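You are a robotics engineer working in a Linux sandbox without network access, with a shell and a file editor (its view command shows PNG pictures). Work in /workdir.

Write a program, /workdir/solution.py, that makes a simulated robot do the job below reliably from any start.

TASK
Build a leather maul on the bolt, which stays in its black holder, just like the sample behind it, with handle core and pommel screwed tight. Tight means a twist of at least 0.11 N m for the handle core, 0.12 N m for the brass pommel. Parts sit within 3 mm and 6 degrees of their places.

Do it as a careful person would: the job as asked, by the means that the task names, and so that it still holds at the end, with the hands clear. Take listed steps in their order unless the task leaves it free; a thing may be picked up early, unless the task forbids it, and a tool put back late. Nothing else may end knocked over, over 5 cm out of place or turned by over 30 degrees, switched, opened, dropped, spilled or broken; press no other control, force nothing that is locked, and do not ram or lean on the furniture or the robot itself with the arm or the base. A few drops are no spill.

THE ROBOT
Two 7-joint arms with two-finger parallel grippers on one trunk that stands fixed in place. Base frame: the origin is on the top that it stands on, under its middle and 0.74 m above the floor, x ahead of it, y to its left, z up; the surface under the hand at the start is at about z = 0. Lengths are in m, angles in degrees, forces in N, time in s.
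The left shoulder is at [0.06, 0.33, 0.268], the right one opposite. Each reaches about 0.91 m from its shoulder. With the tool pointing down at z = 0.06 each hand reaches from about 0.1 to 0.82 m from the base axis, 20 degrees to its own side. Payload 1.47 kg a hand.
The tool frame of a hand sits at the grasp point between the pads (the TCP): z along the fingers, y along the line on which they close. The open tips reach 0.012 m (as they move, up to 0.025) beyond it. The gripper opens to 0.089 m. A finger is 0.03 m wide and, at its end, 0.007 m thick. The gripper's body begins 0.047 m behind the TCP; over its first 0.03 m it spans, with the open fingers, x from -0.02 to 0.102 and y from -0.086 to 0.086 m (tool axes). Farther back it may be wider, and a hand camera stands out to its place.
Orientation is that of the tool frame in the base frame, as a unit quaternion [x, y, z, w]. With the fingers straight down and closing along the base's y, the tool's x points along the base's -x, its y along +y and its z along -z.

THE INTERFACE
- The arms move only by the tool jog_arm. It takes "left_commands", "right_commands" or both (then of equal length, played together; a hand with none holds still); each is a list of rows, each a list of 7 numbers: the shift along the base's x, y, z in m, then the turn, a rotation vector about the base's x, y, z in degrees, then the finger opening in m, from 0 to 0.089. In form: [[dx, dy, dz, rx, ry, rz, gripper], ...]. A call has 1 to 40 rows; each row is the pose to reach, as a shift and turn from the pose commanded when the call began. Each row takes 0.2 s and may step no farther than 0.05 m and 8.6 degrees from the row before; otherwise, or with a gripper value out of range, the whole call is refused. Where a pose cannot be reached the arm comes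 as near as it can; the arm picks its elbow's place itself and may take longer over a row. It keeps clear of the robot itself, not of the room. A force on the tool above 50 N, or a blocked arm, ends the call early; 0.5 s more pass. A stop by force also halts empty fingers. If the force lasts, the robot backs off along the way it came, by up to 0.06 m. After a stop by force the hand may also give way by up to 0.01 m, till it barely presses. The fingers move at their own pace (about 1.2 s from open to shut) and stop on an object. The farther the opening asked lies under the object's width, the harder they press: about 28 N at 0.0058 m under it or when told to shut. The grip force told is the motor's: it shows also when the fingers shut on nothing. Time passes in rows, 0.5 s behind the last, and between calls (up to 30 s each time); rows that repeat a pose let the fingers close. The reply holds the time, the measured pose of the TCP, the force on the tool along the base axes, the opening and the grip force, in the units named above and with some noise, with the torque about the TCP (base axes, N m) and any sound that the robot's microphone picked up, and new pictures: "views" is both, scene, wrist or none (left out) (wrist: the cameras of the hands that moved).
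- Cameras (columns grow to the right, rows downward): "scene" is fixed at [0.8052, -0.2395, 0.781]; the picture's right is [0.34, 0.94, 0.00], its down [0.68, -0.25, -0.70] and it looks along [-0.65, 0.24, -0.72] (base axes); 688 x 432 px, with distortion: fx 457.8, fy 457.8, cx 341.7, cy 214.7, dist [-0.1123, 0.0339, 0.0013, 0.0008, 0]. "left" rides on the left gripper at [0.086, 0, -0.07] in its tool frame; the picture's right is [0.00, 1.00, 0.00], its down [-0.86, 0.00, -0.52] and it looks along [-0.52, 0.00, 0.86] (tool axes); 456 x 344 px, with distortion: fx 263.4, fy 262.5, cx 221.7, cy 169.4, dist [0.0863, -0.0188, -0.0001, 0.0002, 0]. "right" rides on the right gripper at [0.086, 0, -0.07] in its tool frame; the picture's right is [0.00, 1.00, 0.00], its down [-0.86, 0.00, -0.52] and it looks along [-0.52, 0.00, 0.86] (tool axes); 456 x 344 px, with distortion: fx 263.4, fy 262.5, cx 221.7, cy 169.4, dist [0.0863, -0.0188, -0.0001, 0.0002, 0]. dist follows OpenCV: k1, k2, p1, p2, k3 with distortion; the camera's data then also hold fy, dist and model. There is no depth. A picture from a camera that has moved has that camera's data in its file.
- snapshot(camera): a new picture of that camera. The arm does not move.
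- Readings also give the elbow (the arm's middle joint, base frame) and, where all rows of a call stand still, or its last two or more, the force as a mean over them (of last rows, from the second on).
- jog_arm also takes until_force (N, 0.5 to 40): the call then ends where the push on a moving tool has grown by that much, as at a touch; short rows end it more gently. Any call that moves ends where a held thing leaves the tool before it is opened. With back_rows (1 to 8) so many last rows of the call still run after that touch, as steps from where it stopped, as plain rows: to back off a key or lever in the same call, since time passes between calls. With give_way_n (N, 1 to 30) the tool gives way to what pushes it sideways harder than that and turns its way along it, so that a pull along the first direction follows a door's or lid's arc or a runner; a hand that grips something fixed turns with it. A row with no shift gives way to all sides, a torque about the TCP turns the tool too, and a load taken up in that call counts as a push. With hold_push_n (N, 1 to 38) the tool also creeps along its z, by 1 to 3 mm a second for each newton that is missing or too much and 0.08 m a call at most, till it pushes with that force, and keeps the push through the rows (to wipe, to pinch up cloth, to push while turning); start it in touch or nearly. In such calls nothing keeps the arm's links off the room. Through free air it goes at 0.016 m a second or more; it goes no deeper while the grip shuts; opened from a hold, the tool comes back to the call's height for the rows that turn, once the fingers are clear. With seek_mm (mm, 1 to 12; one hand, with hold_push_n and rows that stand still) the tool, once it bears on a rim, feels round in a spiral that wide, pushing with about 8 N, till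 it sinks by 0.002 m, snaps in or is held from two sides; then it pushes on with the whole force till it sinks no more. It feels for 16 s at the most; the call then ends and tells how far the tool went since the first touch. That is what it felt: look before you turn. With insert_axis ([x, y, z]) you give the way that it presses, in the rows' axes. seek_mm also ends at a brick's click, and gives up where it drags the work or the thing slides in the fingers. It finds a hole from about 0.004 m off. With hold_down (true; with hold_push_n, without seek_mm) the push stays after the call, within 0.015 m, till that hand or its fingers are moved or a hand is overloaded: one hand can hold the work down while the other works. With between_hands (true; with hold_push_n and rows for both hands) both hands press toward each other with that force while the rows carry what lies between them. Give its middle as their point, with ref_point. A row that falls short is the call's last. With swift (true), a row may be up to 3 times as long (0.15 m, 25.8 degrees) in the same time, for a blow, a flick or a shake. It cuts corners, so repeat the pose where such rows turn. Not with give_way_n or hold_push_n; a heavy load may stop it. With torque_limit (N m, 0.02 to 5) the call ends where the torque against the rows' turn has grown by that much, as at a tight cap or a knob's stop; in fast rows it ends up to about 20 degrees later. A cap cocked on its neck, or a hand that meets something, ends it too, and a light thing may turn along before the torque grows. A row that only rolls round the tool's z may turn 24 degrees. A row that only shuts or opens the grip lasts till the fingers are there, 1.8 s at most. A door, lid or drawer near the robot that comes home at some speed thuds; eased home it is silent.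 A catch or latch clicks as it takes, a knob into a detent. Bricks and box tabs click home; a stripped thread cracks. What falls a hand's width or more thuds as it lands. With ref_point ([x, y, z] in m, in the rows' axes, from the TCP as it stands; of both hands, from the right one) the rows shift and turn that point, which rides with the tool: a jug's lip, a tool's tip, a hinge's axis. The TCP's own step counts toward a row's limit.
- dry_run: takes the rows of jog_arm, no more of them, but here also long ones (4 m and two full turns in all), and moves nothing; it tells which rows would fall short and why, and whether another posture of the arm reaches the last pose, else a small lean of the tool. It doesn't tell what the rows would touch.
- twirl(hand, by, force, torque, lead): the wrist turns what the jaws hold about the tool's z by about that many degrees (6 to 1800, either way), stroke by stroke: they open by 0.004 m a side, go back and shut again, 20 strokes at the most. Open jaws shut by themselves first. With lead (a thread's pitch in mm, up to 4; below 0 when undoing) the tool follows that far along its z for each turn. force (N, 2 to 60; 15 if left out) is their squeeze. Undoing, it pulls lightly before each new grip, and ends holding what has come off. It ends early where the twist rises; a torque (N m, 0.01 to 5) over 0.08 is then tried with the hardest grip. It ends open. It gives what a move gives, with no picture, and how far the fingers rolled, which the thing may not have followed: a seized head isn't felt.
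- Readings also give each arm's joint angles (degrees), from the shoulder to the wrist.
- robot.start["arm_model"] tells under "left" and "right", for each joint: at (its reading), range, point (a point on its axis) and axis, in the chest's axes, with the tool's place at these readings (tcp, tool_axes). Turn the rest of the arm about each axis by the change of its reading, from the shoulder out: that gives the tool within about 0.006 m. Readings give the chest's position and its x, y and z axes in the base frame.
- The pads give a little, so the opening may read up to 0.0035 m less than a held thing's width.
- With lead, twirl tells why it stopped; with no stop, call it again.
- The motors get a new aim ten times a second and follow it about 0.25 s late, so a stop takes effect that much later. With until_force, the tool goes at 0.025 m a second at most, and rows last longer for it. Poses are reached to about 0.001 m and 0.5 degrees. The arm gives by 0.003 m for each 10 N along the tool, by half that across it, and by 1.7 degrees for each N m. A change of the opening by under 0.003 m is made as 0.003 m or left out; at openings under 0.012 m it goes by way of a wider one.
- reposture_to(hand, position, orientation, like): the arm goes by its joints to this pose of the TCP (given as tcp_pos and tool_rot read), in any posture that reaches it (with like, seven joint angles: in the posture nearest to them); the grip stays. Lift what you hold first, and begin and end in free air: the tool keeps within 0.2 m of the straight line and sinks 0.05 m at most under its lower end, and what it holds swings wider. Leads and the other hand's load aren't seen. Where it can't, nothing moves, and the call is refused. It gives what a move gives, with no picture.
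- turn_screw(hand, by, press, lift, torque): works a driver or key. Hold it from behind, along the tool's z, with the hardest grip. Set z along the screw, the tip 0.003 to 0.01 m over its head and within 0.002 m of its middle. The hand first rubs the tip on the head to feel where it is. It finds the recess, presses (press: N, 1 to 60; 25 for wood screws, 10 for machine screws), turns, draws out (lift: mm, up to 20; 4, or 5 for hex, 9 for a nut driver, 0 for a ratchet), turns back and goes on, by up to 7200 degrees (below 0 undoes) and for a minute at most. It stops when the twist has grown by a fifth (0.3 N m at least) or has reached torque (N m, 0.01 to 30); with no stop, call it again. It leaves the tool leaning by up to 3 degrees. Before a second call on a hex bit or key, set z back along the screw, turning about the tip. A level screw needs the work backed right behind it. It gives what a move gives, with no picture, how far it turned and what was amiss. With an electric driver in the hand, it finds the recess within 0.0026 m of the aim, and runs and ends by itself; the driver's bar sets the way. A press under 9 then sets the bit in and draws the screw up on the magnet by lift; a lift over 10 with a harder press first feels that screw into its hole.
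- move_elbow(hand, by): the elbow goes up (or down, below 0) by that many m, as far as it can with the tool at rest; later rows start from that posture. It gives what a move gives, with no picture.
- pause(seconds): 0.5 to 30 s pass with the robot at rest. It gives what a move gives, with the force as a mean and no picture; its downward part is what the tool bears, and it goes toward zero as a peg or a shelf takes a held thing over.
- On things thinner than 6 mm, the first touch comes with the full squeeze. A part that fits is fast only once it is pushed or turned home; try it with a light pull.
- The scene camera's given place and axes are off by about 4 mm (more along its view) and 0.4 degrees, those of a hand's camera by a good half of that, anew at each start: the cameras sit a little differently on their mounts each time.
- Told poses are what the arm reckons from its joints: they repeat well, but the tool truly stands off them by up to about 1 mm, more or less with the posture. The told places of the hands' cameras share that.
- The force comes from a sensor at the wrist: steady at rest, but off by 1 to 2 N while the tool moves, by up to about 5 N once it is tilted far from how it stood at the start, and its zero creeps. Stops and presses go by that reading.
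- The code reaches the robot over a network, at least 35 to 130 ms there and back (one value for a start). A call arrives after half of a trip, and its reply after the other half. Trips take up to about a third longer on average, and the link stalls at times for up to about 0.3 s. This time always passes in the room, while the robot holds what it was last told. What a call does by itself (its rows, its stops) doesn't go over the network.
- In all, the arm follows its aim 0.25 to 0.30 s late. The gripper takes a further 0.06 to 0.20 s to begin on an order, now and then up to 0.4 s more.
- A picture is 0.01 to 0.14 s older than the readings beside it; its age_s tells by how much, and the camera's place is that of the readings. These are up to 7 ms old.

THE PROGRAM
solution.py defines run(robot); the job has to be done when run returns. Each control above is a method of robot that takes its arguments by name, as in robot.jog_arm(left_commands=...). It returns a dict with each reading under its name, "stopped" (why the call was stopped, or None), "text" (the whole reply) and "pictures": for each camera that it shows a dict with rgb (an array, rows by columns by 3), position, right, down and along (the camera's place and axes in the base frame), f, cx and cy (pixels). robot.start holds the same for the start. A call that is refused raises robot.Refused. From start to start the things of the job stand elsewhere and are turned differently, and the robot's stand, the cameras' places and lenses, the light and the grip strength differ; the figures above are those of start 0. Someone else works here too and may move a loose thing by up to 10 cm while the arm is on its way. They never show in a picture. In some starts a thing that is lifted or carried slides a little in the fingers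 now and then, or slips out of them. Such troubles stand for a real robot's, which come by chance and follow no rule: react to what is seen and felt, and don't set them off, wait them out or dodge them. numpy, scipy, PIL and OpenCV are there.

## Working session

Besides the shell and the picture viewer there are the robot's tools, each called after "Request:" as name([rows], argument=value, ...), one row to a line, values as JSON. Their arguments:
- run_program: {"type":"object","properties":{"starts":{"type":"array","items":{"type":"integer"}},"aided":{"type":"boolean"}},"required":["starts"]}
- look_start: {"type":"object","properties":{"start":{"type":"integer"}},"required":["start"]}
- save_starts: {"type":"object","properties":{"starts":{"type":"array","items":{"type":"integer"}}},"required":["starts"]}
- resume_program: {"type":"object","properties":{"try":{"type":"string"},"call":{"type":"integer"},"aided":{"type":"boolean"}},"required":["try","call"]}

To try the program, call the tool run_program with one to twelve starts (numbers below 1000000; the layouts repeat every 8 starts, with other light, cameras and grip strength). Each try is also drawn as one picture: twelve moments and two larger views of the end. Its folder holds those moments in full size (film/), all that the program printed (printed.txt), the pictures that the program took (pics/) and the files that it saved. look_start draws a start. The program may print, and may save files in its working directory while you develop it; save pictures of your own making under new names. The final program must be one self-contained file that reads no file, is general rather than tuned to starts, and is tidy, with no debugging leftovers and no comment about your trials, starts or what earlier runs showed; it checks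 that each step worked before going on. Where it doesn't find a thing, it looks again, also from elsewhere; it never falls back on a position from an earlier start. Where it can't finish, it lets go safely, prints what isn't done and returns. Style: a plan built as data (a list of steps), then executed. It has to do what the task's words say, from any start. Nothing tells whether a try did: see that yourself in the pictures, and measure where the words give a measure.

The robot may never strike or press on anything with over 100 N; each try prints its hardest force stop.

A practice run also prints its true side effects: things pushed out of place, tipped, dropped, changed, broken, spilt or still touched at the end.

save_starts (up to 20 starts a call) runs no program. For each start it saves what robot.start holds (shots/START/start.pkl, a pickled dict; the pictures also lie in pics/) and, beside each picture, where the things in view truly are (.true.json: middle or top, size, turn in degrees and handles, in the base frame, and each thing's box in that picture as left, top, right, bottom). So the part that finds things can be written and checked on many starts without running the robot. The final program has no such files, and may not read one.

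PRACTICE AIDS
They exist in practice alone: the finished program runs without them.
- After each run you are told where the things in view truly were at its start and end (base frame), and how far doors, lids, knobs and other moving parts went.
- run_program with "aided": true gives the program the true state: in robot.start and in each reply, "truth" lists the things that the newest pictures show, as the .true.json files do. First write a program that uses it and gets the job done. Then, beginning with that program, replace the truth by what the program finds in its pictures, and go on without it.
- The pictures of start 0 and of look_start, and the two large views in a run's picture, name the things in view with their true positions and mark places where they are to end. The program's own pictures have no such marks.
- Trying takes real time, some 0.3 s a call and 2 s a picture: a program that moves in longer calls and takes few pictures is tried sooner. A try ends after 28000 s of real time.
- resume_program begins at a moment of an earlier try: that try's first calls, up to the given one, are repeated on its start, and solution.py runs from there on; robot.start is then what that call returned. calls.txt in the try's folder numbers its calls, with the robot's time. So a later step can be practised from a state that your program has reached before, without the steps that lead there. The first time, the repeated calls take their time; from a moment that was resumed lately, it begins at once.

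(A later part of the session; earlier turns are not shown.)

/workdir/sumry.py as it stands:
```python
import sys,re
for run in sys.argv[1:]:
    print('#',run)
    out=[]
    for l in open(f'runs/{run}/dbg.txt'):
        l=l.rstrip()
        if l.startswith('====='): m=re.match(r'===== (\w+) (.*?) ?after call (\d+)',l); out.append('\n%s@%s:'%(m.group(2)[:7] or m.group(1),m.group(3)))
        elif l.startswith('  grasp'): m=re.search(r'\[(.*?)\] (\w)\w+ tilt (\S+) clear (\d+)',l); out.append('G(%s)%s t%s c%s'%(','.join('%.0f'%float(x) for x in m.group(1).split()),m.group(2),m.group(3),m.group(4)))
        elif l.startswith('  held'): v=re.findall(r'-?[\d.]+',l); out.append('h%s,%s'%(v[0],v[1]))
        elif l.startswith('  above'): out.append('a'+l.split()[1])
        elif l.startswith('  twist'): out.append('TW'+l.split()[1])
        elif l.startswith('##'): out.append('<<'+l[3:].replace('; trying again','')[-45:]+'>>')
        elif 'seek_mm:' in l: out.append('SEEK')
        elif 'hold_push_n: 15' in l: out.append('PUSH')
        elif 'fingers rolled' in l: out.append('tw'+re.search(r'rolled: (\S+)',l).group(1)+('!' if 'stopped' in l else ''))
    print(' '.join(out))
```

```bash
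cd /workdir; for s in 16 17 19 20 21; do echo "# $s"; awk '/hold_push_n: 5/{c=1} c' runs/016_start$s/dbg.txt | grep -v "^     > [a-z]* joints" | grep -v "^##" | sed -e 's/[a-z]* joints allow a turn about the tool.s z of: [^|]*|\?//' -e 's/, lead: np.float64(1.5)//' -e 's/\[[- 0-9]*\] F/F/' -e 's/0.0, 0.0, 0.0, 0.0, 0.0, //' | grep -v '^     >' | cut -c1-170 | head -13; done; grep -h "fingers rolled" runs/016_start*/dbg.txt | grep stopped | grep -o "fingers rolled.*strokes: [0-9]*"
```

```text
# 16
213 332.7 jog_a l [224.9  -0.9 209.6] F [-0.1  1.   3.7] T [-10  40  10] g 14.1/23 {hold_push_n: 5, torque_limit: 0.1, n: 10, d: [-200.0, 6.0]} 
214 371.4 twirl l [224.7   0.1 207.7] F [ 0.   0.1 -0.1] T [  0  10 -10] g 21.9/0 {by: 480, torque: 0.13} 
215 401.5 twirl l [225.1  -0.2 205.4] F [ 0.1  0.3 -0.1] T [-40  20 -10] g 21.9/0 {by: 480, torque: 0.13} 
216 436.4 twirl l [225.2  -0.1 204.9] F [ 0.   0.1 -0.3] T [  0  10 -10] g 21.9/0 {by: 480, torque: 0.13} the twist at the wrist rose to the torque asked for
217 437.8 jog_a l [225.2  -0.1 204.9] F [ 0.1  0.2 -0.2] T [-20  20 -10] g 21.9/0 {n: 4, d: [0.0, 21.9]} 
218 439.4 jog_a l [225.1  -0.1 204.9] F [-0.1  0.3 -0.2] T [-30  20 -10] g 14.1/19 {n: 2, d: [0.0, 6.0]} 
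219 441.2 jog_a l [225.2  -0.1 204.9] F [-0.4  0.  -0.3] T [ 0 10 60] g 14.1/19 {n: 6, d: [-8.0, 6.0]} 
220 443.0 jog_a l [225.1  -0.1 204.9] F [-0.1  0.4 -0.2] T [-40  10  90] g 14.1/20 {n: 6, d: [-8.0, 6.0]} 
221 444.8 jog_a l [224.9  -0.4 204.9] F [-0.2  0.   0. ] T [20 40 60] g 14.1/19 {n: 6, d: [-8.0, 6.0]} 
222 446.6 jog_a l [225.1  -0.3 204.9] F [-0.4  0.3 -0.1] T [-20  40  70] g 14.1/20 {n: 6, d: [-8.0, 6.0]} 
223 448.5 jog_a l [225.4  -0.  204.9] F [ 0.2  0.4 -0.4] T [-10  10  70] g 14.1/20 {n: 6, d: [-8.0, 6.0]} 
224 450.3 jog_a l [224.8  -0.3 204.9] F [-0.4  0.2 -0.2] T [-40  40  50] g 14.1/20 {n: 6, d: [-8.0, 6.0]} 
  twist 0.100
# 17
282 439.2 jog_a l [226.1  -0.7 208.9] F [0.2 0.7 3.8] T [130 130  10] g 14.0/16 {hold_push_n: 5, torque_limit: 0.1, n: 10, d: [-200.0, 6.0]} 
283 478.6 twirl l [226.3  -0.6 206.7] F [ 0.3  0.1 -0.3] T [-20  40 -10] g 22.4/0 {by: 480, torque: 0.13} 
284 508.7 twirl l [226.2   0.4 204.6] F [ 0.4 -0.1  0.3] T [20 60  0] g 22.4/0 {by: 480, torque: 0.13} 
285 567.3 twirl l [226.7  -0.8 203.2] F [ 0.4 -0.3 -0.1] T [ 50  50 -10] g 22.1/0 {by: 480, torque: 0.13} the twist at the wrist rose to the torque asked for
286 568.7 jog_a l [226.7  -0.8 203.2] F [ 0.4 -0.3 -0.1] T [ 50  60 -10] g 22.1/0 {n: 4, d: [0.0, 22.1]} 
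287 570.4 jog_a l [226.6  -0.8 203.2] F [ 0.1 -0.2 -0.1] T [ 40  50 -10] g 14.0/15 {n: 2, d: [0.0, 6.0]} 
288 572.2 jog_a l [226.2  -0.9 203.2] F [-0.3 -0.2 -0.2] T [20 80 20] g 14.0/15 {n: 6, d: [-8.0, 6.0]} 
289 574.3 jog_a l [226.3  -0.9 203.2] F [ 0.1 -0.4  0. ] T [ 20 100  50] g 14.0/15 {n: 6, d: [-8.0, 6.0]} 
290 576.2 jog_a l [226.4  -1.1 203.2] F [ 0.  -0.3 -0.1] T [20 90 40] g 14.0/15 {n: 6, d: [-8.0, 6.0]} 
291 578.0 jog_a l [226.6  -1.  203.2] F [ 0.  -0.2 -0.3] T [80 90 50] g 14.0/15 {n: 6, d: [-8.0, 6.0]} 
292 579.9 jog_a l [226.6  -1.1 203.2] F [ 0.  -0.3 -0.4] T [30 70 40] g 14.0/16 {n: 6, d: [-8.0, 6.0]} 
293 581.7 jog_a l [226.5  -0.9 203.1] F [ 0.1 -0.3 -0.1] T [50 90 50] g 14.0/16 {n: 6, d: [-8.0, 6.0]} 
  twist 0.060
# 19
260 391.6 jog_a l [224.9   0.5 208.8] F [0.1 0.3 3.3] T [-20  80 -10] g 14.0/20 {hold_push_n: 5, torque_limit: 0.1, n: 10, d: [-200.0, 6.0]} 
261 429.7 twirl l [225.    0.4 208. ] F [ 0.2  0.2 -0.1] T [-40  20 -20] g 22.0/0 {by: 480, torque: 0.13} 
262 459.7 twirl l [225.3   1.3 206.7] F [0.1 0.1 0. ] T [-30 -10 -10] g 22.0/0 {by: 480, torque: 0.13} 
263 494.5 twirl l [225.7   1.2 206.3] F [ 0.1  0.1 -0.1] T [-30   0 -20] g 22.0/0 {by: 480, torque: 0.13} the twist at the wrist rose to the torque asked for
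264 495.9 jog_a l [225.7   1.2 206.3] F [ 0.1  0.2 -0.1] T [-50 -10 -20] g 22.0/0 {n: 4, d: [0.0, 22.0]} 
265 497.5 jog_a l [225.7   1.2 206.3] F [-0.1  0.4 -0.1] T [-60   0 -20] g 14.0/16 {n: 2, d: [0.0, 6.0]} 
266 499.3 jog_a l [225.3   0.9 206.3] F [-0.2  0.   0. ] T [-40  20  60] g 14.0/16 {n: 6, d: [-8.0, 6.0]} 
267 501.1 jog_a l [225.8   1.2 206.3] F [-0.2  0.2 -0.1] T [-40  20  40] g 13.6/16 {n: 6, d: [-8.0, 6.0]} 
268 503.0 jog_a l [225.4   0.9 206.3] F [-0.4 -0.1  0.1] T [-60  40  50] g 14.0/16 {n: 6, d: [-8.0, 6.0]} 
269 504.8 jog_a l [225.6   1.1 206.3] F [ 0.2  0.1 -0.1] T [-50  10  20] g 14.0/17 {n: 6, d: [-8.0, 6.0]} 
270 506.6 jog_a l [225.3   0.8 206.3] F [-0.2  0.1  0. ] T [-50  20  50] g 14.0/16 {n: 6, d: [-8.0, 6.0]} 
271 508.4 jog_a l [226.2   0.9 206.3] F [ 0.2 -0.1  0. ] T [-20   0  30] g 14.0/16 {n: 6, d: [-8.0, 6.0]} 
  twist 0.080
# 20
262 402.3 jog_a l [225.3   0.1 209.1] F [-0.5  0.4  3.7] T [ 30 100  10] g 14.0/22 {hold_push_n: 5, torque_limit: 0.1, n: 10, d: [-200.0, 6.0]} 
263 441.6 twirl l [225.   -0.1 207.7] F [0.2 0.1 0.2] T [  0  50 -10] g 22.0/0 {by: 480, torque: 0.13} 
264 471.7 twirl l [224.5   0.6 206.5] F [-0.1  0.   0.5] T [-10   0 -10] g 22.0/0 {by: 480, torque: 0.13} 
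265 515.8 twirl l [224.5  -0.3 206. ] F [0.3 0.  0.5] T [10 60  0] g 22.0/0 {by: 480, torque: 0.13} the twist at the wrist rose to the torque asked for
266 517.2 jog_a l [224.5  -0.3 206. ] F [ 0.3 -0.1  0.4] T [10 60  0] g 22.0/0 {n: 4, d: [0.0, 22.0]} 
267 518.7 jog_a l [224.5  -0.3 206. ] F [0.3 0.1 0.3] T [-10  70   0] g 14.0/20 {n: 2, d: [0.0, 6.0]} 
268 520.5 jog_a l [224.3  -0.4 206. ] F [-0.5 -0.1  0.5] T [-30  30  10] g 14.0/20 {n: 6, d: [-8.0, 6.0]} 
269 522.3 jog_a l [224.6  -0.1 206. ] F [0.3 0.2 0.5] T [-10  50  70] g 14.0/19 {n: 6, d: [-8.0, 6.0]} 
270 524.3 jog_a l [224.   -0.4 206. ] F [-0.1  0.   0.8] T [10 50 60] g 14.0/19 {n: 6, d: [-8.0, 6.0]} 
271 526.0 jog_a l [224.7   0.  206. ] F [ 0.2 -0.1  0.5] T [10 80 50] g 14.0/20 {n: 6, d: [-8.0, 6.0]} 
272 527.8 jog_a l [224.1  -0.1 206. ] F [-0.6 -0.3  0.4] T [70 30 50] g 14.0/19 {n: 6, d: [-8.0, 6.0]} 
273 529.6 jog_a l [224.5   0.1 206. ] F [ 0.2 -0.2  0.8] T [50 20 50] g 14.0/19 {n: 6, d: [-8.0, 6.0]} 
  twist 0.070
# 21
257 383.8 jog_a r [274.1   1.8 209.2] F [-0.1 -1.2  3.4] T [-50 -80  20] g 14.1/22 {hold_push_n: 5, torque_limit: 0.1, n: 10, d: [-200.0, 6.0]} 
258 421.5 twirl r [274.2   0.9 207.1] F [-0.2 -0.2  0.3] T [ 30 -20   0] g 22.0/0 {by: 480, torque: 0.13} 
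259 451.2 twirl r [273.2   1.8 204.7] F [-0.3 -0.3  0.3] T [ 50 -40   0] g 22.0/0 {by: 480, torque: 0.13} 
260 486.5 twirl r [273.8   0.1 202.9] F [-0.5 -0.2  0.1] T [ 30 -60   0] g 22.0/0 {by: 480, torque: 0.13} the twist at the wrist rose to the torque asked for
261 487.9 jog_a r [273.8   0.1 202.9] F [-0.4 -0.3  0.2] T [ 40 -50 -10] g 22.0/0 {n: 4, d: [0.0, 22.0]} 
262 489.3 jog_a r [273.8   0.1 202.9] F [-0.4 -0.5  0.2] T [ 40 -50   0] g 14.1/19 {n: 2, d: [0.0, 6.0]} 
263 491.1 jog_a r [273.4   0.1 202.9] F [-0.9 -0.3  0.3] T [ 50 -10  30] g 14.1/19 {n: 6, d: [-8.0, 6.0]} 
264 492.9 jog_a r [273.6   0.1 202.9] F [-0.7 -0.5  0.5] T [ 60 -80  50] g 14.1/19 {n: 6, d: [-8.0, 6.0]} 
265 494.7 jog_a r [273.9   0.2 202.9] F [-0.3 -0.5  0.4] T [  40 -100   70] g 14.1/19 {n: 6, d: [-8.0, 6.0]} 
266 496.5 jog_a r [273.6   0.4 202.9] F [-0.9 -0.1  0.4] T [ 70 -50  50] g 14.1/19 {n: 6, d: [-8.0, 6.0]} 
267 498.3 jog_a r [273.7   0.3 202.9] F [-0.5  0.1  0.4] T [ 60 -50  60] g 14.1/20 {n: 6, d: [-8.0, 6.0]} 
268 500.1 jog_a r [274.    0.3 202.9] F [-0.2 -0.3  0.4] T [ 20 -80  30] g 14.1/20 {n: 6, d: [-8.0, 6.0]} 
  twist 0.080
fingers rolled: 313.0 | strokes: 4
fingers rolled: 410.0 | strokes: 7
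fingers rolled: 290.0 | strokes: 4
fingers rolled: 290.0 | strokes: 4
fingers rolled: 310.0 | strokes: 5
fingers rolled: 315.0 | strokes: 4
fingers rolled: 311.0 | strokes: 4
```

```bash
cd /workdir && for s in 17 19 21 22 23; do echo "# $s"; grep -B7 "slipped out" runs/016_start$s/dbg.txt | grep -v -E "^(=====|##)|snap|^     > [a-z]* joints allow[^|]*$" | sed -e 's/; the commanded pose is now the measured one//g' -e 's/\[[- 0-9]*\] F/F/' -e 's/ T \[[^]]*\]//' -e 's/[a-z]* joints allow a turn about the tool.s z of: [^|]*|\?//' | cut -c1-170; done; python3 sumry.py 016_start17 016_start19 016_start21 016_start23 | grep -E "<<|^#" | cut -c1-170
```

```text
# 17
53 93.9 jog_a l [ 148.  -207.4   65. ] F [ 0.   0.  -0.9] g 46.3/22 {n: 4, d: [-0.9, 0.3, 40.0, 0.0, 0.0, 0.0, 40.0]} 
54 95.2 repos l [ 147.7 -209.2  156. ] F [0.  0.3 0.1] g 40.0/0 {dq: 1} stopped (left hand): the held thing left the tool
     > stopped (left hand): the held thing left the tool
55 96.9 jog_a l [ 147.8 -209.1  156. ] F [0.3 0.1 0. ] g 60.1/0 {n: 2, d: [0.0, 0.0, 0.0, 0.0, 0.0, 0.0, 60.0]} 
--
  held [-1.2  0.1 -0. ]
99 164.6 jog_a l [ 209.6 -219.    65.2] F [0.3 0.1 0.2] g 39.5/0 {n: 4, d: [-0.7, 0.2, 40.0, 0.0, 0.0, 0.0, 40.0]} stopped in row 4 (left hand): the held thing left the t
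     >  stopped in row 4 (left hand): the held thing left the tool
100 165.8 repos l [ 210.7 -219.6  160. ] F [ 0.4 -0.1  0.4] g 39.5/0 {dq: 3} 
101 167.6 jog_a l [ 210.4 -219.4  159.8] F [0.4 0.1 0. ] g 59.5/0 {n: 2, d: [0.0, 0.0, 0.0, 0.0, 0.0, 0.0, 60.0]} 
# 19
55 97.8 jog_a l [ 213.6 -314.7   65.2] F [ 0.   0.1 -1. ] g 47.3/19 {n: 4, d: [-0.4, -1.1, 40.0, 0.0, 0.0, 0.0, 40.0]} 
56 99.4 repos l [ 213.7 -314.9  160.9] F [0.1 0.  0.1] g 39.9/0 {dq: 0} stopped (left hand): the held thing left the tool
     > heard: thud | stopped (left hand): the held thing left the tool
57 100.8 jog_a l [ 213.7 -314.9  160.9] F [-0.1  0.   0.1] g 59.8/0 {n: 2, d: [0.0, 0.0, 0.0, 0.0, 0.0, 0.0, 60.0]} 
--
  held [0.3 0.4 0. ]
204 314.6 jog_a l [ 215.4 -128.3   66.1] F [ 0.3  0.  -0.1] g 33.6/0 {n: 4, d: [0.0, -0.0, 40.0, 0.0, 0.0, 0.0, 34.0]} stopped in row 4 (left hand): the held thing left t
     >  stopped in row 4 (left hand): the held thing left the tool
205 315.7 repos l [ 215.5 -128.5  160.9] F [ 0.2 -0.1  0.2] g 33.6/0 {dq: 2} 
206 317.1 jog_a l [ 215.5 -128.4  160.5] F [0.3 0.1 0. ] g 53.6/0 {n: 2, d: [0.0, 0.0, 0.0, 0.0, 0.0, 0.0, 54.0]} 
# 21
  held [-0.1 -0.   0. ]
82 134.5 jog_a l [ 357.3 -125.3   63.3] F [-0.1 -0.2 -0.4] g 55.9/27 {n: 4, d: [-0.6, 0.4, 40.0, 0.0, 0.0, 0.0, 50.0]} 
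83 135.6 repos l [ 357.1 -124.8  159.1] F [0.2 0.  0.2] g 50.5/2 {dq: 1} 
     > heard: thud
84 136.8 jog_a l [ 357.3 -125.1  158.7] F [ 0.1 -0.3  0.1] g 70.3/0 {n: 2, d: [0.0, 0.0, 0.0, 0.0, 0.0, 0.0, 70.0]} 
# 22
137 221.6 repos l [ 391.2 -162.9  160.2] F [-0.1  0.4 -0.7] g 43.9/23 {dq: 0} 
138 223.5 repos l [ 316.1 -100.3  194.4] F [0.1 0.5 0. ] g 38.0/0 {dq: 2} stopped (left hand): the held thing left the tool
     > heard: thud | stopped (left hand): the held thing left the tool
139 224.9 jog_a l [ 316.1 -101.   194.1] F [ 0.2  0.5 -0.3] g 58.0/0 {n: 2, d: [0.0, 0.0, 0.0, 0.0, 0.0, 0.0, 58.0]} 
# 23
  held [-0.6 -0.  -0. ]
71 123.5 jog_a l [ 398.9 -219.8   63.4] F [0.3 0.  0.2] g 49.9/0 {n: 4, d: [-0.5, 0.4, 40.0, 0.0, 0.0, 0.0, 50.0]} stopped in row 4 (left hand): the held thing left the t
     >  stopped in row 4 (left hand): the held thing left the tool
72 124.7 repos l [ 399.2 -219.7  158.8] F [ 0.4  0.3 -0.1] g 49.9/0 {dq: 2} 
73 126.0 jog_a l [ 399.2 -219.7  158.6] F [0.6 0.4 0.4] g 69.9/0 {n: 2, d: [0.0, 0.0, 0.0, 0.0, 0.0, 0.0, 70.0]} 
--
198 322.7 jog_a l [ 259.9 -128.4   66.3] F [-0.1  0.1  0. ] g 40.3/17 {n: 4, d: [-0.1, 0.1, 40.0, 0.0, 0.0, 0.0, 34.0]} 
199 324.2 repos l [ 260.  -128.8  161.7] F [ 0.3 -0.1  0.3] g 33.5/0 {dq: 2} stopped (left hand): the held thing left the tool
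     > heard: thud | stopped (left hand): the held thing left the tool
200 325.6 jog_a l [ 260.1 -128.8  161.6] F [ 0.3 -0.1  0.3] g 54.3/0 {n: 2, d: [0.0, 0.0, 0.0, 0.0, 0.0, 0.0, 54.0]} 
# 016_start17
brass p@43: G(148,-208)l t0 c20 h-0.2,-0.1 <<l; the commanded pose is now the measured one>> 
brass p@54: <<he brass plate has slipped out of the fingers>> 
brass p@56: G(109,-228)l t-20 c20 h-0.6,-0. G(210,-220)l t0 c20 <<te, or something near it, is not where it was>> 
brass p@81: G(210,-219)l t0 c20 h-1.2,0.1 <<he brass plate has slipped out of the fingers>> 
54 mm r@140: G(250,-116)l t0 c19 << 54 mm rawhide disc is no longer where it was>> 
handle @264: G(48,-145)l t0 c20 h0.1,-0.3 h-0.,-0.2 a-0.5 tw480.0 tw480.0 tw410.0! TW0.060 <<mmel tight; compare the maul with the sample.>>
# 016_start19
brass p@44: G(214,-315)l t0 c20 h-0.1,0.6 <<l; the commanded pose is now the measured one>> 
brass p@56: <<he brass plate has slipped out of the fingers>> 
42 mm r@194: G(216,-129)l t0 c20 h0.3,0.4 <<m rawhide disc has slipped out of the fingers>> 
handle @244: G(59,-137)l t0 c20 h0.,-0.1 h-0.1,-0. a0.3 tw480.0 tw480.0 tw290.0! TW0.080 <<mmel tight; compare the maul with the sample.>>
# 016_start21
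58 mm r@63: G(285,-130)l t0 c20 << 58 mm rawhide disc is no longer where it was>> 
58 mm r@70: G(358,-125)l t0 c20 h-0.1,-0. <<m rawhide disc has slipped out of the fingers>> 
50 mm r@120: G(137,-175)l t0 c20 h0.1,-0.1 h6.4,-0.3 <<he 50 mm rawhide disc has slid in the fingers>> 
46 mm r@157: G(463,-35)l t0 c20 h-0.,-0.1 h-1.2,-0.4 <<he 46 mm rawhide disc has slid in the fingers>> 
handle @240: G(109,-84)r t0 c20 h-0.3,-0.2 h-0.4,-0.2 a-0.3 tw480.0 tw480.0 tw315.0! TW0.080 <<mmel tight; compare the maul with the sample.>>
# 016_start23
58 mm r@60: G(399,-220)l t0 c20 h-0.6,-0. <<m rawhide disc has slipped out of the fingers>> 
42 mm r@188: G(260,-128)l t0 c20 h0.2,0.2 <<l; the commanded pose is now the measured one>> 
42 mm r@199: <<m rawhide disc has slipped out of the fingers>> 
handle @241: G(150,-150)l t0 c20 <<re, or something near it, is not where it was>> 
handle @244: G(150,-150)l t0 c20 <<re, or something near it, is not where it was>> 
handle @248: G(150,-150)l t0 c20 h0.2,-0.2 h0.1,-0.3 a-0.5 tw480.0 tw480.0 tw311.0! TW0.100 <<mmel tight; compare the maul with the sample.>>
```

```bash
cd /workdir && wc -l src/*.py && cat src/e_job.py
```

```text
  301 src/a_kin.py
  271 src/b_vis.py
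  196 src/c_find.py
  242 src/d_rig.py
  464 src/e_job.py
   45 src/x_survey.py
   88 src/z_dev.py
 1607 total


# --------------------------------------------------------------------------------------------
# The job
# --------------------------------------------------------------------------------------------

LOOKOUTS = ((0.44, 0.20, 0.27), (0.28, 0.17, 0.24), (0.20, -0.20, 0.26))   # y to the hand's own side
SEARCH_POSTS = [(x, y, 0.26) for x in (0.19, 0.33, 0.48) for y in (-0.27, -0.09, 0.09, 0.27)]
UNSEEN_BENCH = [(0.23, 0.0, 0.5, 0.14)]
UNSEEN_SAMPLE = [(0.03, y, 0.065, 0.27) for y in (-0.135, 0.135)]
BEHIND_HOLDER = ((-0.08, 0.20), (-0.30, 0.30))
FREE_BENCH = ((0.15, 0.405), (-0.22, 0.225))
HOVER = 0.045
TRIES = 10
# How deep a part slips over its thread before that bites, the twist that it needs, and the twist aimed at.
THREADS = {CORE: (0.004, 0.11, 0.15), POMMEL: (0.003, 0.12, 0.18)}
FEWEST_TURNS, MOST_TURNS = 2.5, 6.0


class Job:
    """What is known of the bench and of the maul so far, and the steps that work on them."""

    def __init__(self, robot):
        self.rig = Rig(robot)
        self.rng = np.random.default_rng(0)
        self.parts, self.built, self.washers = [], [], []
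        self.bolt, self.sample, self.hold = {}, None, None
        self.surveyed = False
        self.course, self.shunned = None, []

    # What stands in the way

    def stack_top(self):
        return SEAT + sum(SHAPES[name].height for name in self.built)

    def rod_top(self):
        return CORE_FOOT + CORE_TOP if CORE in self.built else BOLT_TOP

    def pillars(self, but=()):
        pillars = [] if self.surveyed else list(UNSEEN_BENCH)
        if self.sample is None:
            pillars += UNSEEN_SAMPLE
        else:
            x, y = self.sample[:2]
            pillars += stand_pillars(self.sample) + [(x, y, 0.030, 0.07), (x, y, 0.024, 0.11), (x, y, 0.018, 0.25)]
            pillars += [(x + 0.040, y + along, 0.007, 0.032) for along in np.linspace(-0.045, 0.045, 10)]
        if self.bolt:
            foot = np.mean(list(self.bolt.values()), axis=0) * [1, 1, 0] + SEAT * UP
            pillars += stand_pillars(foot) + [(*foot[:2], 0.007, self.rod_top())]
            for name in self.built:
                pillars.append(part_pillars(SHAPES[name], foot)[0])
                foot = foot + SHAPES[name].height * UP
        return pillars + [pillar for part in self.parts if part not in but
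                          for pillar in part_pillars(part.shape, part.foot)]

    def hidden(self, view, foot):
        """Whether something tall stands between the camera and the foot."""
        tall = np.array([p for p in self.pillars() + TRUNK_PILLARS
                         if p[3] > 0.022 and np.hypot(*(p[:2] - foot[:2])) > 0.01 and p not in UNSEEN_BENCH])
        line = np.linspace(foot + 0.01 * UP, view.pos, 60)
        return pillar_gaps(line, np.full(len(line), 0.002), tall).min() < 0

    # Going about

    def tool_spheres(self, hand):
        spheres = hand_spheres(self.rig.gap(hand))
        return np.vstack([spheres, self.hold.spheres()]) if self.hold and self.hold.hand == hand else spheres

    def go(self, hand, goal):
        space = Space(hand, self.rig.joints(other_hand(hand)), self.pillars())
        path = find_path(space, self.rig.joints(hand), goal, self.tool_spheres(hand), self.rng)
        if path is None:
            raise Blocked(f"no free way was found for the {hand} arm")
        self.rig.follow(hand, path)

    def parked(self, hand):
        return np.linalg.norm(self.rig.pos(hand) - forward(hand, PARKED)[0][0]) < 0.01

    def travel(self, reach):
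        """Take a hand to the top of its way down, with the other arm out of the way."""
        self.course = reach
        if not self.parked(other_hand(reach.hand)):
            self.go(other_hand(reach.hand), PARKED)
        self.go(reach.hand, reach.postures[2])

    def reach(self, hand, place, offset, tilt, lifts, tool_spheres, but=(), roll=None, **options):
        space, now = Space(hand, PARKED, self.pillars(but)), self.rig.joints(hand)
        now[6] = now[6] if roll is None else roll
        return best_reach(space, now, self.shunned, np.asarray(place, float), offset, tilt, lifts, tool_spheres, **options)

    def look_from(self, hand, place, yaw=0.0, tilt=0.0):
        """A picture with the tool at the place, or None if it can't go there."""
        reach = self.reach(hand, place, np.zeros(3), tilt, (0.0, 0.0), self.tool_spheres(hand),
                           yaws=[yaw], enough=0.03)
        if reach is None:
            return None
        self.travel(reach)
        return self.rig.look(hand)

    # Finding things

    def survey(self):
        sightings = [sighting for hand in HANDS for sighting in self.survey_with(hand)]
        self.parts = [part for part in merge(sightings) if part.weight > 0.55]
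        self.surveyed = True

    def survey_with(self, hand):
        side = np.array([1.0, -MIRROR[hand][1], 1.0])
        views = [view for place in LOOKOUTS if (view := self.look_from(hand, place * side))]
        if self.sample is None:
            self.read_sample(hand, views)
        holder = find_holder(views)
        if holder is None:
            raise Mishap("the holder was not seen")
        close = [view for yaw in (80.0, 0.0, -80.0)
                 if (view := self.look_from(hand, holder + [0.02, 0.0, 0.20], yaw))]
        sightings = [s for view in views + close for s in sight_parts(view) if not self.hidden(view, s.foot)]
        rings = [[s for s in part.sightings if s.name == part.name] for part in merge(sightings)
                 if part.shape.bore]
        marks = [[(s.view, s.foot) for s in seen] for seen in rings if len(seen) > 1]
        self.rig.mount[hand] = calibrate(marks)
        top = find_bolt(close, holder).foot
        tips = [(view, fit_outline([view], bolt_outline, top).foot) for view in close]
        marks = [[(s.view, fit_shape([s.view], SHAPES[s.name], s.foot, reaches=(4, 2, 1.5)).foot) for s in seen]
                 for seen in rings if len(seen) > 1]
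        self.rig.mount[hand] = calibrate(marks + [tips])
        bolt = find_bolt(close, holder)
        if bolt.score < 0.45:
            raise Mishap("the bolt was not seen")
        self.bolt[hand] = bolt.foot
        for s in sightings:
            s.view.remount(self.rig.mount[hand])
            s.foot = fit_shape([s.view], SHAPES[s.name], s.foot, reaches=(4, 2, 1.5)).foot
        return sightings

    def read_sample(self, hand, earlier):
        for y in (0.13, -0.13, 0.0, 0.22, -0.22):
            view = self.look_from(hand, (0.24, y, 0.27), tilt=-25.0)
            foot = view and find_maul(view, BEHIND_HOLDER, SAMPLE_GRIP_FOOT)
            if foot is not None:
                self.sample = fit_outline([view, *earlier], grip_outline, foot, (5, 3, 2, 1.5)).foot
                self.washers = read_grip(view, foot)
                return
        raise Mishap("the sample was not seen")

    def refresh(self, view, around, span=0.13):
        """Bring what is known of the parts near a place up to date with a picture."""
        area = [(max(middle - span, low), min(middle + span, high)) for middle, (low, high) in zip(around, BENCH)]
        seen = [s for s in sight_parts(view, area) if not self.hidden(view, s.foot)]
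        for part in list(self.parts):
            match = next((s for s in seen if np.linalg.norm(s.foot - part.foot) < 0.008), None)
            if match:
                seen.remove(match)
                part.add(match)
            elif not self.hidden(view, part.foot) and bare(view, part.foot):
                self.parts.remove(part)
        for sighting in seen:
            if sighting.score > 0.5:
                self.parts = [part for part in self.parts if np.linalg.norm(part.foot - sighting.foot) > 0.025]
                self.parts.insert(0, Part(sighting.name, sighting.foot, [sighting]))

    def choose(self, name):
        """A part of that name; the bench is searched again if none is known."""
        for hand in sorted(HANDS, key=self.parked):
            here = self.rig.pos(hand) + [0.04, 0.0, 0.0]
            for post in sorted(SEARCH_POSTS, key=lambda post: np.linalg.norm(post - here)):
                if parts := [part for part in self.parts if part.name == name]:
                    return parts
                if view := self.look_from(hand, post):
                    self.refresh(view, (0.2, 0.0), 0.5)
        raise Failed(f"no {name} was found")

    # Taking parts

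    def best_grasp(self, parts, without=()):
        """The cost of the best grasp, its part and the way to it: upright if there is room for that."""
        options = []
        for tilt, share in GRIPS:
            for part in parts:
                shape = part.shape
                lifts = (0.03, 0.085) if shape.rod else (0.04, 0.135)
                for hand in HANDS:
                    reach = self.reach(hand, part.foot, hold_offset(shape, tilt, share), tilt, lifts,
                                       hand_spheres(width_of(shape) + PLAY), but=(part, *without))
                    if reach:
                        regrip = 0 if (tilt, share) == GRIPS[0] else 30 + 0.5 * abs(tilt) + 40 * abs(share - 0.5)
                        options.append((reach.cost + regrip, part, reach))
            if any(reach.clearance >= GOOD_CLEARANCE for _, _, reach in options):
                break
        return min(options, key=lambda option: option[0], default=(np.inf, None, None))

    def plan_grasp(self, parts):
        """One of the parts and the way to it, or a neighbour that is better put aside first."""
        cost, part, reach = self.best_grasp(parts)
        if reach is None or reach.clearance < GOOD_CLEARANCE:
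            for neighbour in self.parts:
                near = [p for p in parts if np.linalg.norm(p.foot - neighbour.foot) < neighbour.shape.height + 0.06]
                if near and neighbour not in parts and self.best_grasp(near, [neighbour])[0] < cost - 50:
                    other = self.best_grasp([neighbour])
                    if other[0] < cost:
                        return other[1:]
        if reach is None:
            raise Failed(f"the {parts[0].name} is out of reach")
        return part, reach

    def take(self, part, reach):
        rig, hand, name, planned = self.rig, reach.hand, part.name, part.foot
        opening = width_of(part.shape) + PLAY
        rig.set_fingers(hand, opening)
        self.travel(reach)
        self.refresh(rig.look(hand), planned)
        space = Space(hand, PARKED, self.pillars(but=[part]))
        if (part not in self.parts or part.name != name or np.linalg.norm(part.foot - planned) > 0.004
                or space.clearance(reach.postures, hand_spheres(opening), bench=False).min()
                < min(reach.clearance, GOOD_CLEARANCE) - 0.003):
            raise Mishap(f"the {name}, or something near it, is not where it was")
        rig.follow(hand, reach.postures[1:2])
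        try:
            self.close_on(part, reach)
        finally:
            rig.move(hand, forward(hand, reach.postures[1])[0][0], pace=0.012)
            rig.follow(hand, reach.postures[2:])

    def close_on(self, part, reach):
        rig, hand, shape = self.rig, reach.hand, part.shape
        fit = fit_shape([rig.look(hand)], shape, part.foot, reaches=(6, 4, 2, 1.5))
        if fit.score < 0.35 or np.linalg.norm(fit.foot - part.foot) > 0.005:
            self.parts.remove(part)
            raise Blocked(f"the {part.name} is no longer where it was")
        part.foot = fit.foot
        pos = fit.foot - reach.axes @ reach.offset
        if rig.move(hand, pos + reach.back(0.024), reach.axes, until_force=6) or rig.move(
                hand, pos, reach.axes, pace=0.003, until_force=6):
            raise Blocked(f"the fingers met something beside the {part.name}")
        if np.linalg.norm(rig.pos(hand) - pos) > 0.002:
            raise Blocked(f"the hand fell short of the {part.name}")
        rig.set_fingers(hand, width_of(shape) - SQUEEZE)
        if not self.between_fingers(hand, shape):
            rig.set_fingers(hand, width_of(shape) + PLAY)
            raise Mishap(f"the fingers did not close on the {part.name}")
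        self.parts.remove(part)
        view = rig.look(hand)
        foot, up = np.array([fit.foot - view.tcp, UP]) @ view.tool_axes * [1, 0, 1]
        self.hold = Hold(hand, part.name, reach.tilt, foot, unit(up))
        self.hold.seen = self.see_held(view)

    def between_fingers(self, hand, shape):
        return -0.0055 < self.rig.gap(hand) - width_of(shape) < 0.0015

    def see_held(self, view):
        """Where the picture shows the held part's foot, in the tool frame."""
        pos, axes = view.tcp, view.tool_axes
        fit = fit_shape([view], self.hold.shape, pos + axes @ self.hold.foot, reaches=(12, 8, 5, 3, 2, 1.5))
        return axes.T @ (fit.foot - pos)

    def check_hold(self):
        """Notice a part that has slipped out of the fingers, and look for it below the hand."""
        hold = self.hold
        if hold and not self.between_fingers(hold.hand, hold.shape):
            self.let_go()
            self.refresh(self.rig.look(hold.hand), self.rig.pos(hold.hand), 0.2)
            raise Mishap(f"the {hold.name} has slipped out of the fingers")

    def let_go(self):
        hold, self.hold = self.hold, None
        self.rig.set_fingers(hold.hand, width_of(hold.shape) + PLAY)

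    def set_down(self):
        """Put the held part on a free spot of the bench."""
        rig, hold = self.rig, self.hold
        spots = bench_grid(0.0, 0.01, FREE_BENCH).reshape(-1, 3)
        pillars = np.array(self.pillars() + TRUNK_PILLARS)
        room = pillar_gaps(spots, np.full(len(spots), hold.shape.radius), pillars)
        room = np.minimum((room - 0.05 * (pillars[:, 3] > 0.05)).min(axis=1), 0.06)
        merit = room - 0.05 * np.linalg.norm(spots - rig.pos(hold.hand), axis=1)
        for spot in spots[np.argsort(-merit)[:200:10]]:
            reach = self.reach(hold.hand, spot, hold.foot, hold.tilt, (0.04, 0.135),
                               hand_spheres(width_of(hold.shape) + PLAY))
            if reach and reach.clearance >= GOOD_CLEARANCE / 2:
                break
        else:
            raise Failed(f"there is no room to put the {hold.name} down")
        self.travel(reach)
        rig.follow(hold.hand, reach.postures[1:2])
        if not rig.move(hold.hand, reach.pos + reach.back(0.015), reach.axes, until_force=5):
            rig.move(hold.hand, reach.pos - reach.back(0.001), pace=0.0015, until_force=3)
        self.let_go()
        self.parts.insert(0, Part(hold.name, spot))
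        rig.move(hold.hand, reach.pos + reach.back(0.04))
        rig.follow(hold.hand, reach.postures[2:])

    def fetch(self, name):
        """End with the named part held upright, straight below the hand."""
        self.check_hold()
        for _ in range(TRIES):
            if self.hold and not (self.hold.name == name and self.hold.true):
                self.set_down()
            if self.hold:
                return
            self.take(*self.plan_grasp(self.choose(name)))
            self.check_hold()
        raise Failed(f"the {name} could not be taken upright")

    # Building

    def over_rod(self, name, roll=None):
        """Bring the named part above the rod; tells the tool's place for a foot at z = 0."""
        self.fetch(name)
        rig, hold = self.rig, self.hold
        place = self.bolt[hold.hand] * [1, 1, 0] + (self.rod_top() + HOVER) * UP
        reach = self.reach(hold.hand, place, hold.foot, 0, (0.0, 0.0), self.tool_spheres(hold.hand), roll=roll)
        if reach is None:
            raise Failed("the bolt is out of reach")
        self.travel(reach)
        self.check_hold()
        if np.linalg.norm(self.see_held(rig.look(hold.hand)) - hold.seen) > 0.001:
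            hold.seen = None
            raise Mishap(f"the {name} has slid in the fingers")
        base = reach.pos - place[2] * UP
        rig.move(hold.hand, base + (self.rod_top() + 0.012) * UP, reach.axes)
        return base[2]

    def lower(self, hand, height, pace, force):
        """Go straight down, to the height or to a touch; tells how far above the height that is."""
        self.rig.move(hand, self.rig.aim[hand][0] * [1, 1, 0] + height * UP, pace=pace, until_force=force)
        self.check_hold()
        return self.rig.pos(hand)[2] - height

    def withdraw(self, hand):
        reach = self.hold.foot[2] if self.hold else tip_reach(self.rig.gap(hand))
        self.rig.move(hand, self.rig.aim[hand][0] * [1, 1, 0] + (self.rod_top() + reach + HOVER) * UP)

    def enter(self, hand, height):
        """Go down to the height, feeling for the hole if the held part meets the rod's end."""
        for _ in range(2):
            if self.lower(hand, height, 0.0015, 4) < 0.0015:
                return
            self.rig.jog(hand, np.zeros((3, 6)), hold_push_n=8, seek_mm=4)
            if self.rig.pos(hand)[2] < height + 0.0015:
                return
        self.hold.seen = None
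        raise Mishap(f"the {self.hold.name} did not go over the rod")

    def thread(self, name):
        """Slide a part down the rod: onto the stack, or as far as the palm allows."""
        level = self.over_rod(name)
        hand, shape = self.hold.hand, self.hold.shape
        shoulder = CORE_FOOT + SHAPES[CORE].rod[1] if CORE in self.built else BOLT_TOP
        lowest = max(level + self.stack_top() - 0.001, self.rod_top() - PALM_DEPTH + 0.005)
        try:
            self.enter(hand, max(level + shoulder - 0.006, lowest + 0.002))
            if self.lower(hand, lowest, 0.004, 8) > 0.004:
                self.rig.jog(hand, np.zeros((10, 6)), hold_push_n=15)
                if self.rig.pos(hand)[2] > lowest + 0.004:
                    self.hold.seen = None
                    raise Mishap(f"the {name} did not go down to its place")
            self.let_go()
            self.built.append(name)
        finally:
            self.withdraw(hand)

    def thread_band(self, band):
        self.thread(self.washers[band])

    def screw(self, name):
        """Set a part on its thread and turn it till it is tight."""
        entry, needed, aimed = THREADS[name]
        self.fetch(name)
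        rig, hand = self.rig, self.hold.hand
        level = self.over_rod(name, roll=-110 * MIRROR[hand][1])
        try:
            self.enter(hand, level + self.rod_top() - entry)
            turned = 200
            stopped = rig.jog(hand, rolls(turned, 10), hold_push_n=5, torque_limit=0.1)
            while not stopped and turned < 360 * MOST_TURNS:
                stroke, stopped = rig.twirl(hand, 480, aimed - 0.02)
                turned += stroke
            twist = self.tighten(aimed) if turned > 360 * FEWEST_TURNS else 0.0
            if twist < needed / 2:
                self.unscrew(turned)
                raise Mishap(f"the thread of the {name} did not take")
            self.let_go()
            self.built.append(name)
            if twist < needed:
                raise Failed(f"the {name} took a twist of only {twist:.2f} N m")
        finally:
            self.withdraw(hand)

    def tighten(self, aimed):
        """Turn on by small steps, as far as the aim or the grip allows; tells the twist reached."""
        rig, hand = self.rig, self.hold.hand
        rig.jog(hand, np.zeros((4, 6)))
        at_rest, twists = rig.twist(hand), []
        rig.set_fingers(hand, width_of(self.hold.shape) - SQUEEZE)
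        while len(twists) < 6 and max(twists, default=0.0) < aimed:
            rig.jog(hand, rolls(8, 4)[[0, 1, 2, 3, 3, 3]])
            twists.append(rig.twist(hand) - at_rest)
        return max(twists)

    def unscrew(self, turned):
        """Take the part off its thread again, to be set down and gripped afresh."""
        rig, hold = self.rig, self.hold
        rig.twirl(hold.hand, -min(turned + 360, 1800), 0.3)
        rig.set_fingers(hold.hand, width_of(hold.shape) - SQUEEZE)
        hold.seen = None
        if rig.move(hold.hand, rig.pos(hold.hand) + 0.008 * UP, pace=0.001, until_force=5):
            self.let_go()
            raise Failed(f"the {hold.name} is stuck on its thread")

    def inspect(self):
        """Look at the finished maul from the side."""
        for hand in sorted(HANDS, key=self.parked):
            x, y, _ = self.bolt[hand]
            view = self.look_from(hand, (x + 0.20, y, 0.27), tilt=-25.0)
            foot = view and find_maul(view, ((x - 0.01, x + 0.01), (y - 0.01, y + 0.01)), GRIP_FOOT)
            if foot is not None and read_grip(view, np.array([x, y, GRIP_FOOT])) == self.washers:
                return
        raise Failed("the maul does not look like the sample")

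    # Keeping on

    def attempt(self, action, *arguments):
        """Do a step, trying again after each mishap."""
        self.shunned = []
        for remaining in reversed(range(TRIES)):
            try:
                return action(self, *arguments)
            except Mishap as mishap:
                if not remaining:
                    raise
                print(f"{mishap}; trying again")
                if isinstance(mishap, Blocked) and self.course:
                    self.shunned.append(self.course)

    def empty_hands(self):
        self.check_hold()
        if self.hold:
            self.set_down()


PLAN = [
    ("find the bolt, the sample and the parts", Job.survey),
    *[(f"put on the {name}", Job.thread, name) for name in HEAD],
    (f"screw the {CORE} tight", Job.screw, CORE),
    *[(f"put on leather washer {band + 1} of {BANDS}", Job.thread_band, band) for band in range(BANDS)],
    (f"screw the {POMMEL} tight", Job.screw, POMMEL),
    ("compare the maul with the sample", Job.inspect),
]


def run(robot):
    job = Job(robot)
    for index, (_, *step) in enumerate(PLAN):
        try:
            job.attempt(*step)
        except Failed as failure:
            print(f"Stopped because {failure}. Not done: {'; '.join(words for words, *_ in PLAN[index:])}.")
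            break
    else:
        print("The maul is built.")
    try:
        job.attempt(Job.empty_hands)
    except Failed as failure:
        print(f"A part is still held, because {failure}.")
```

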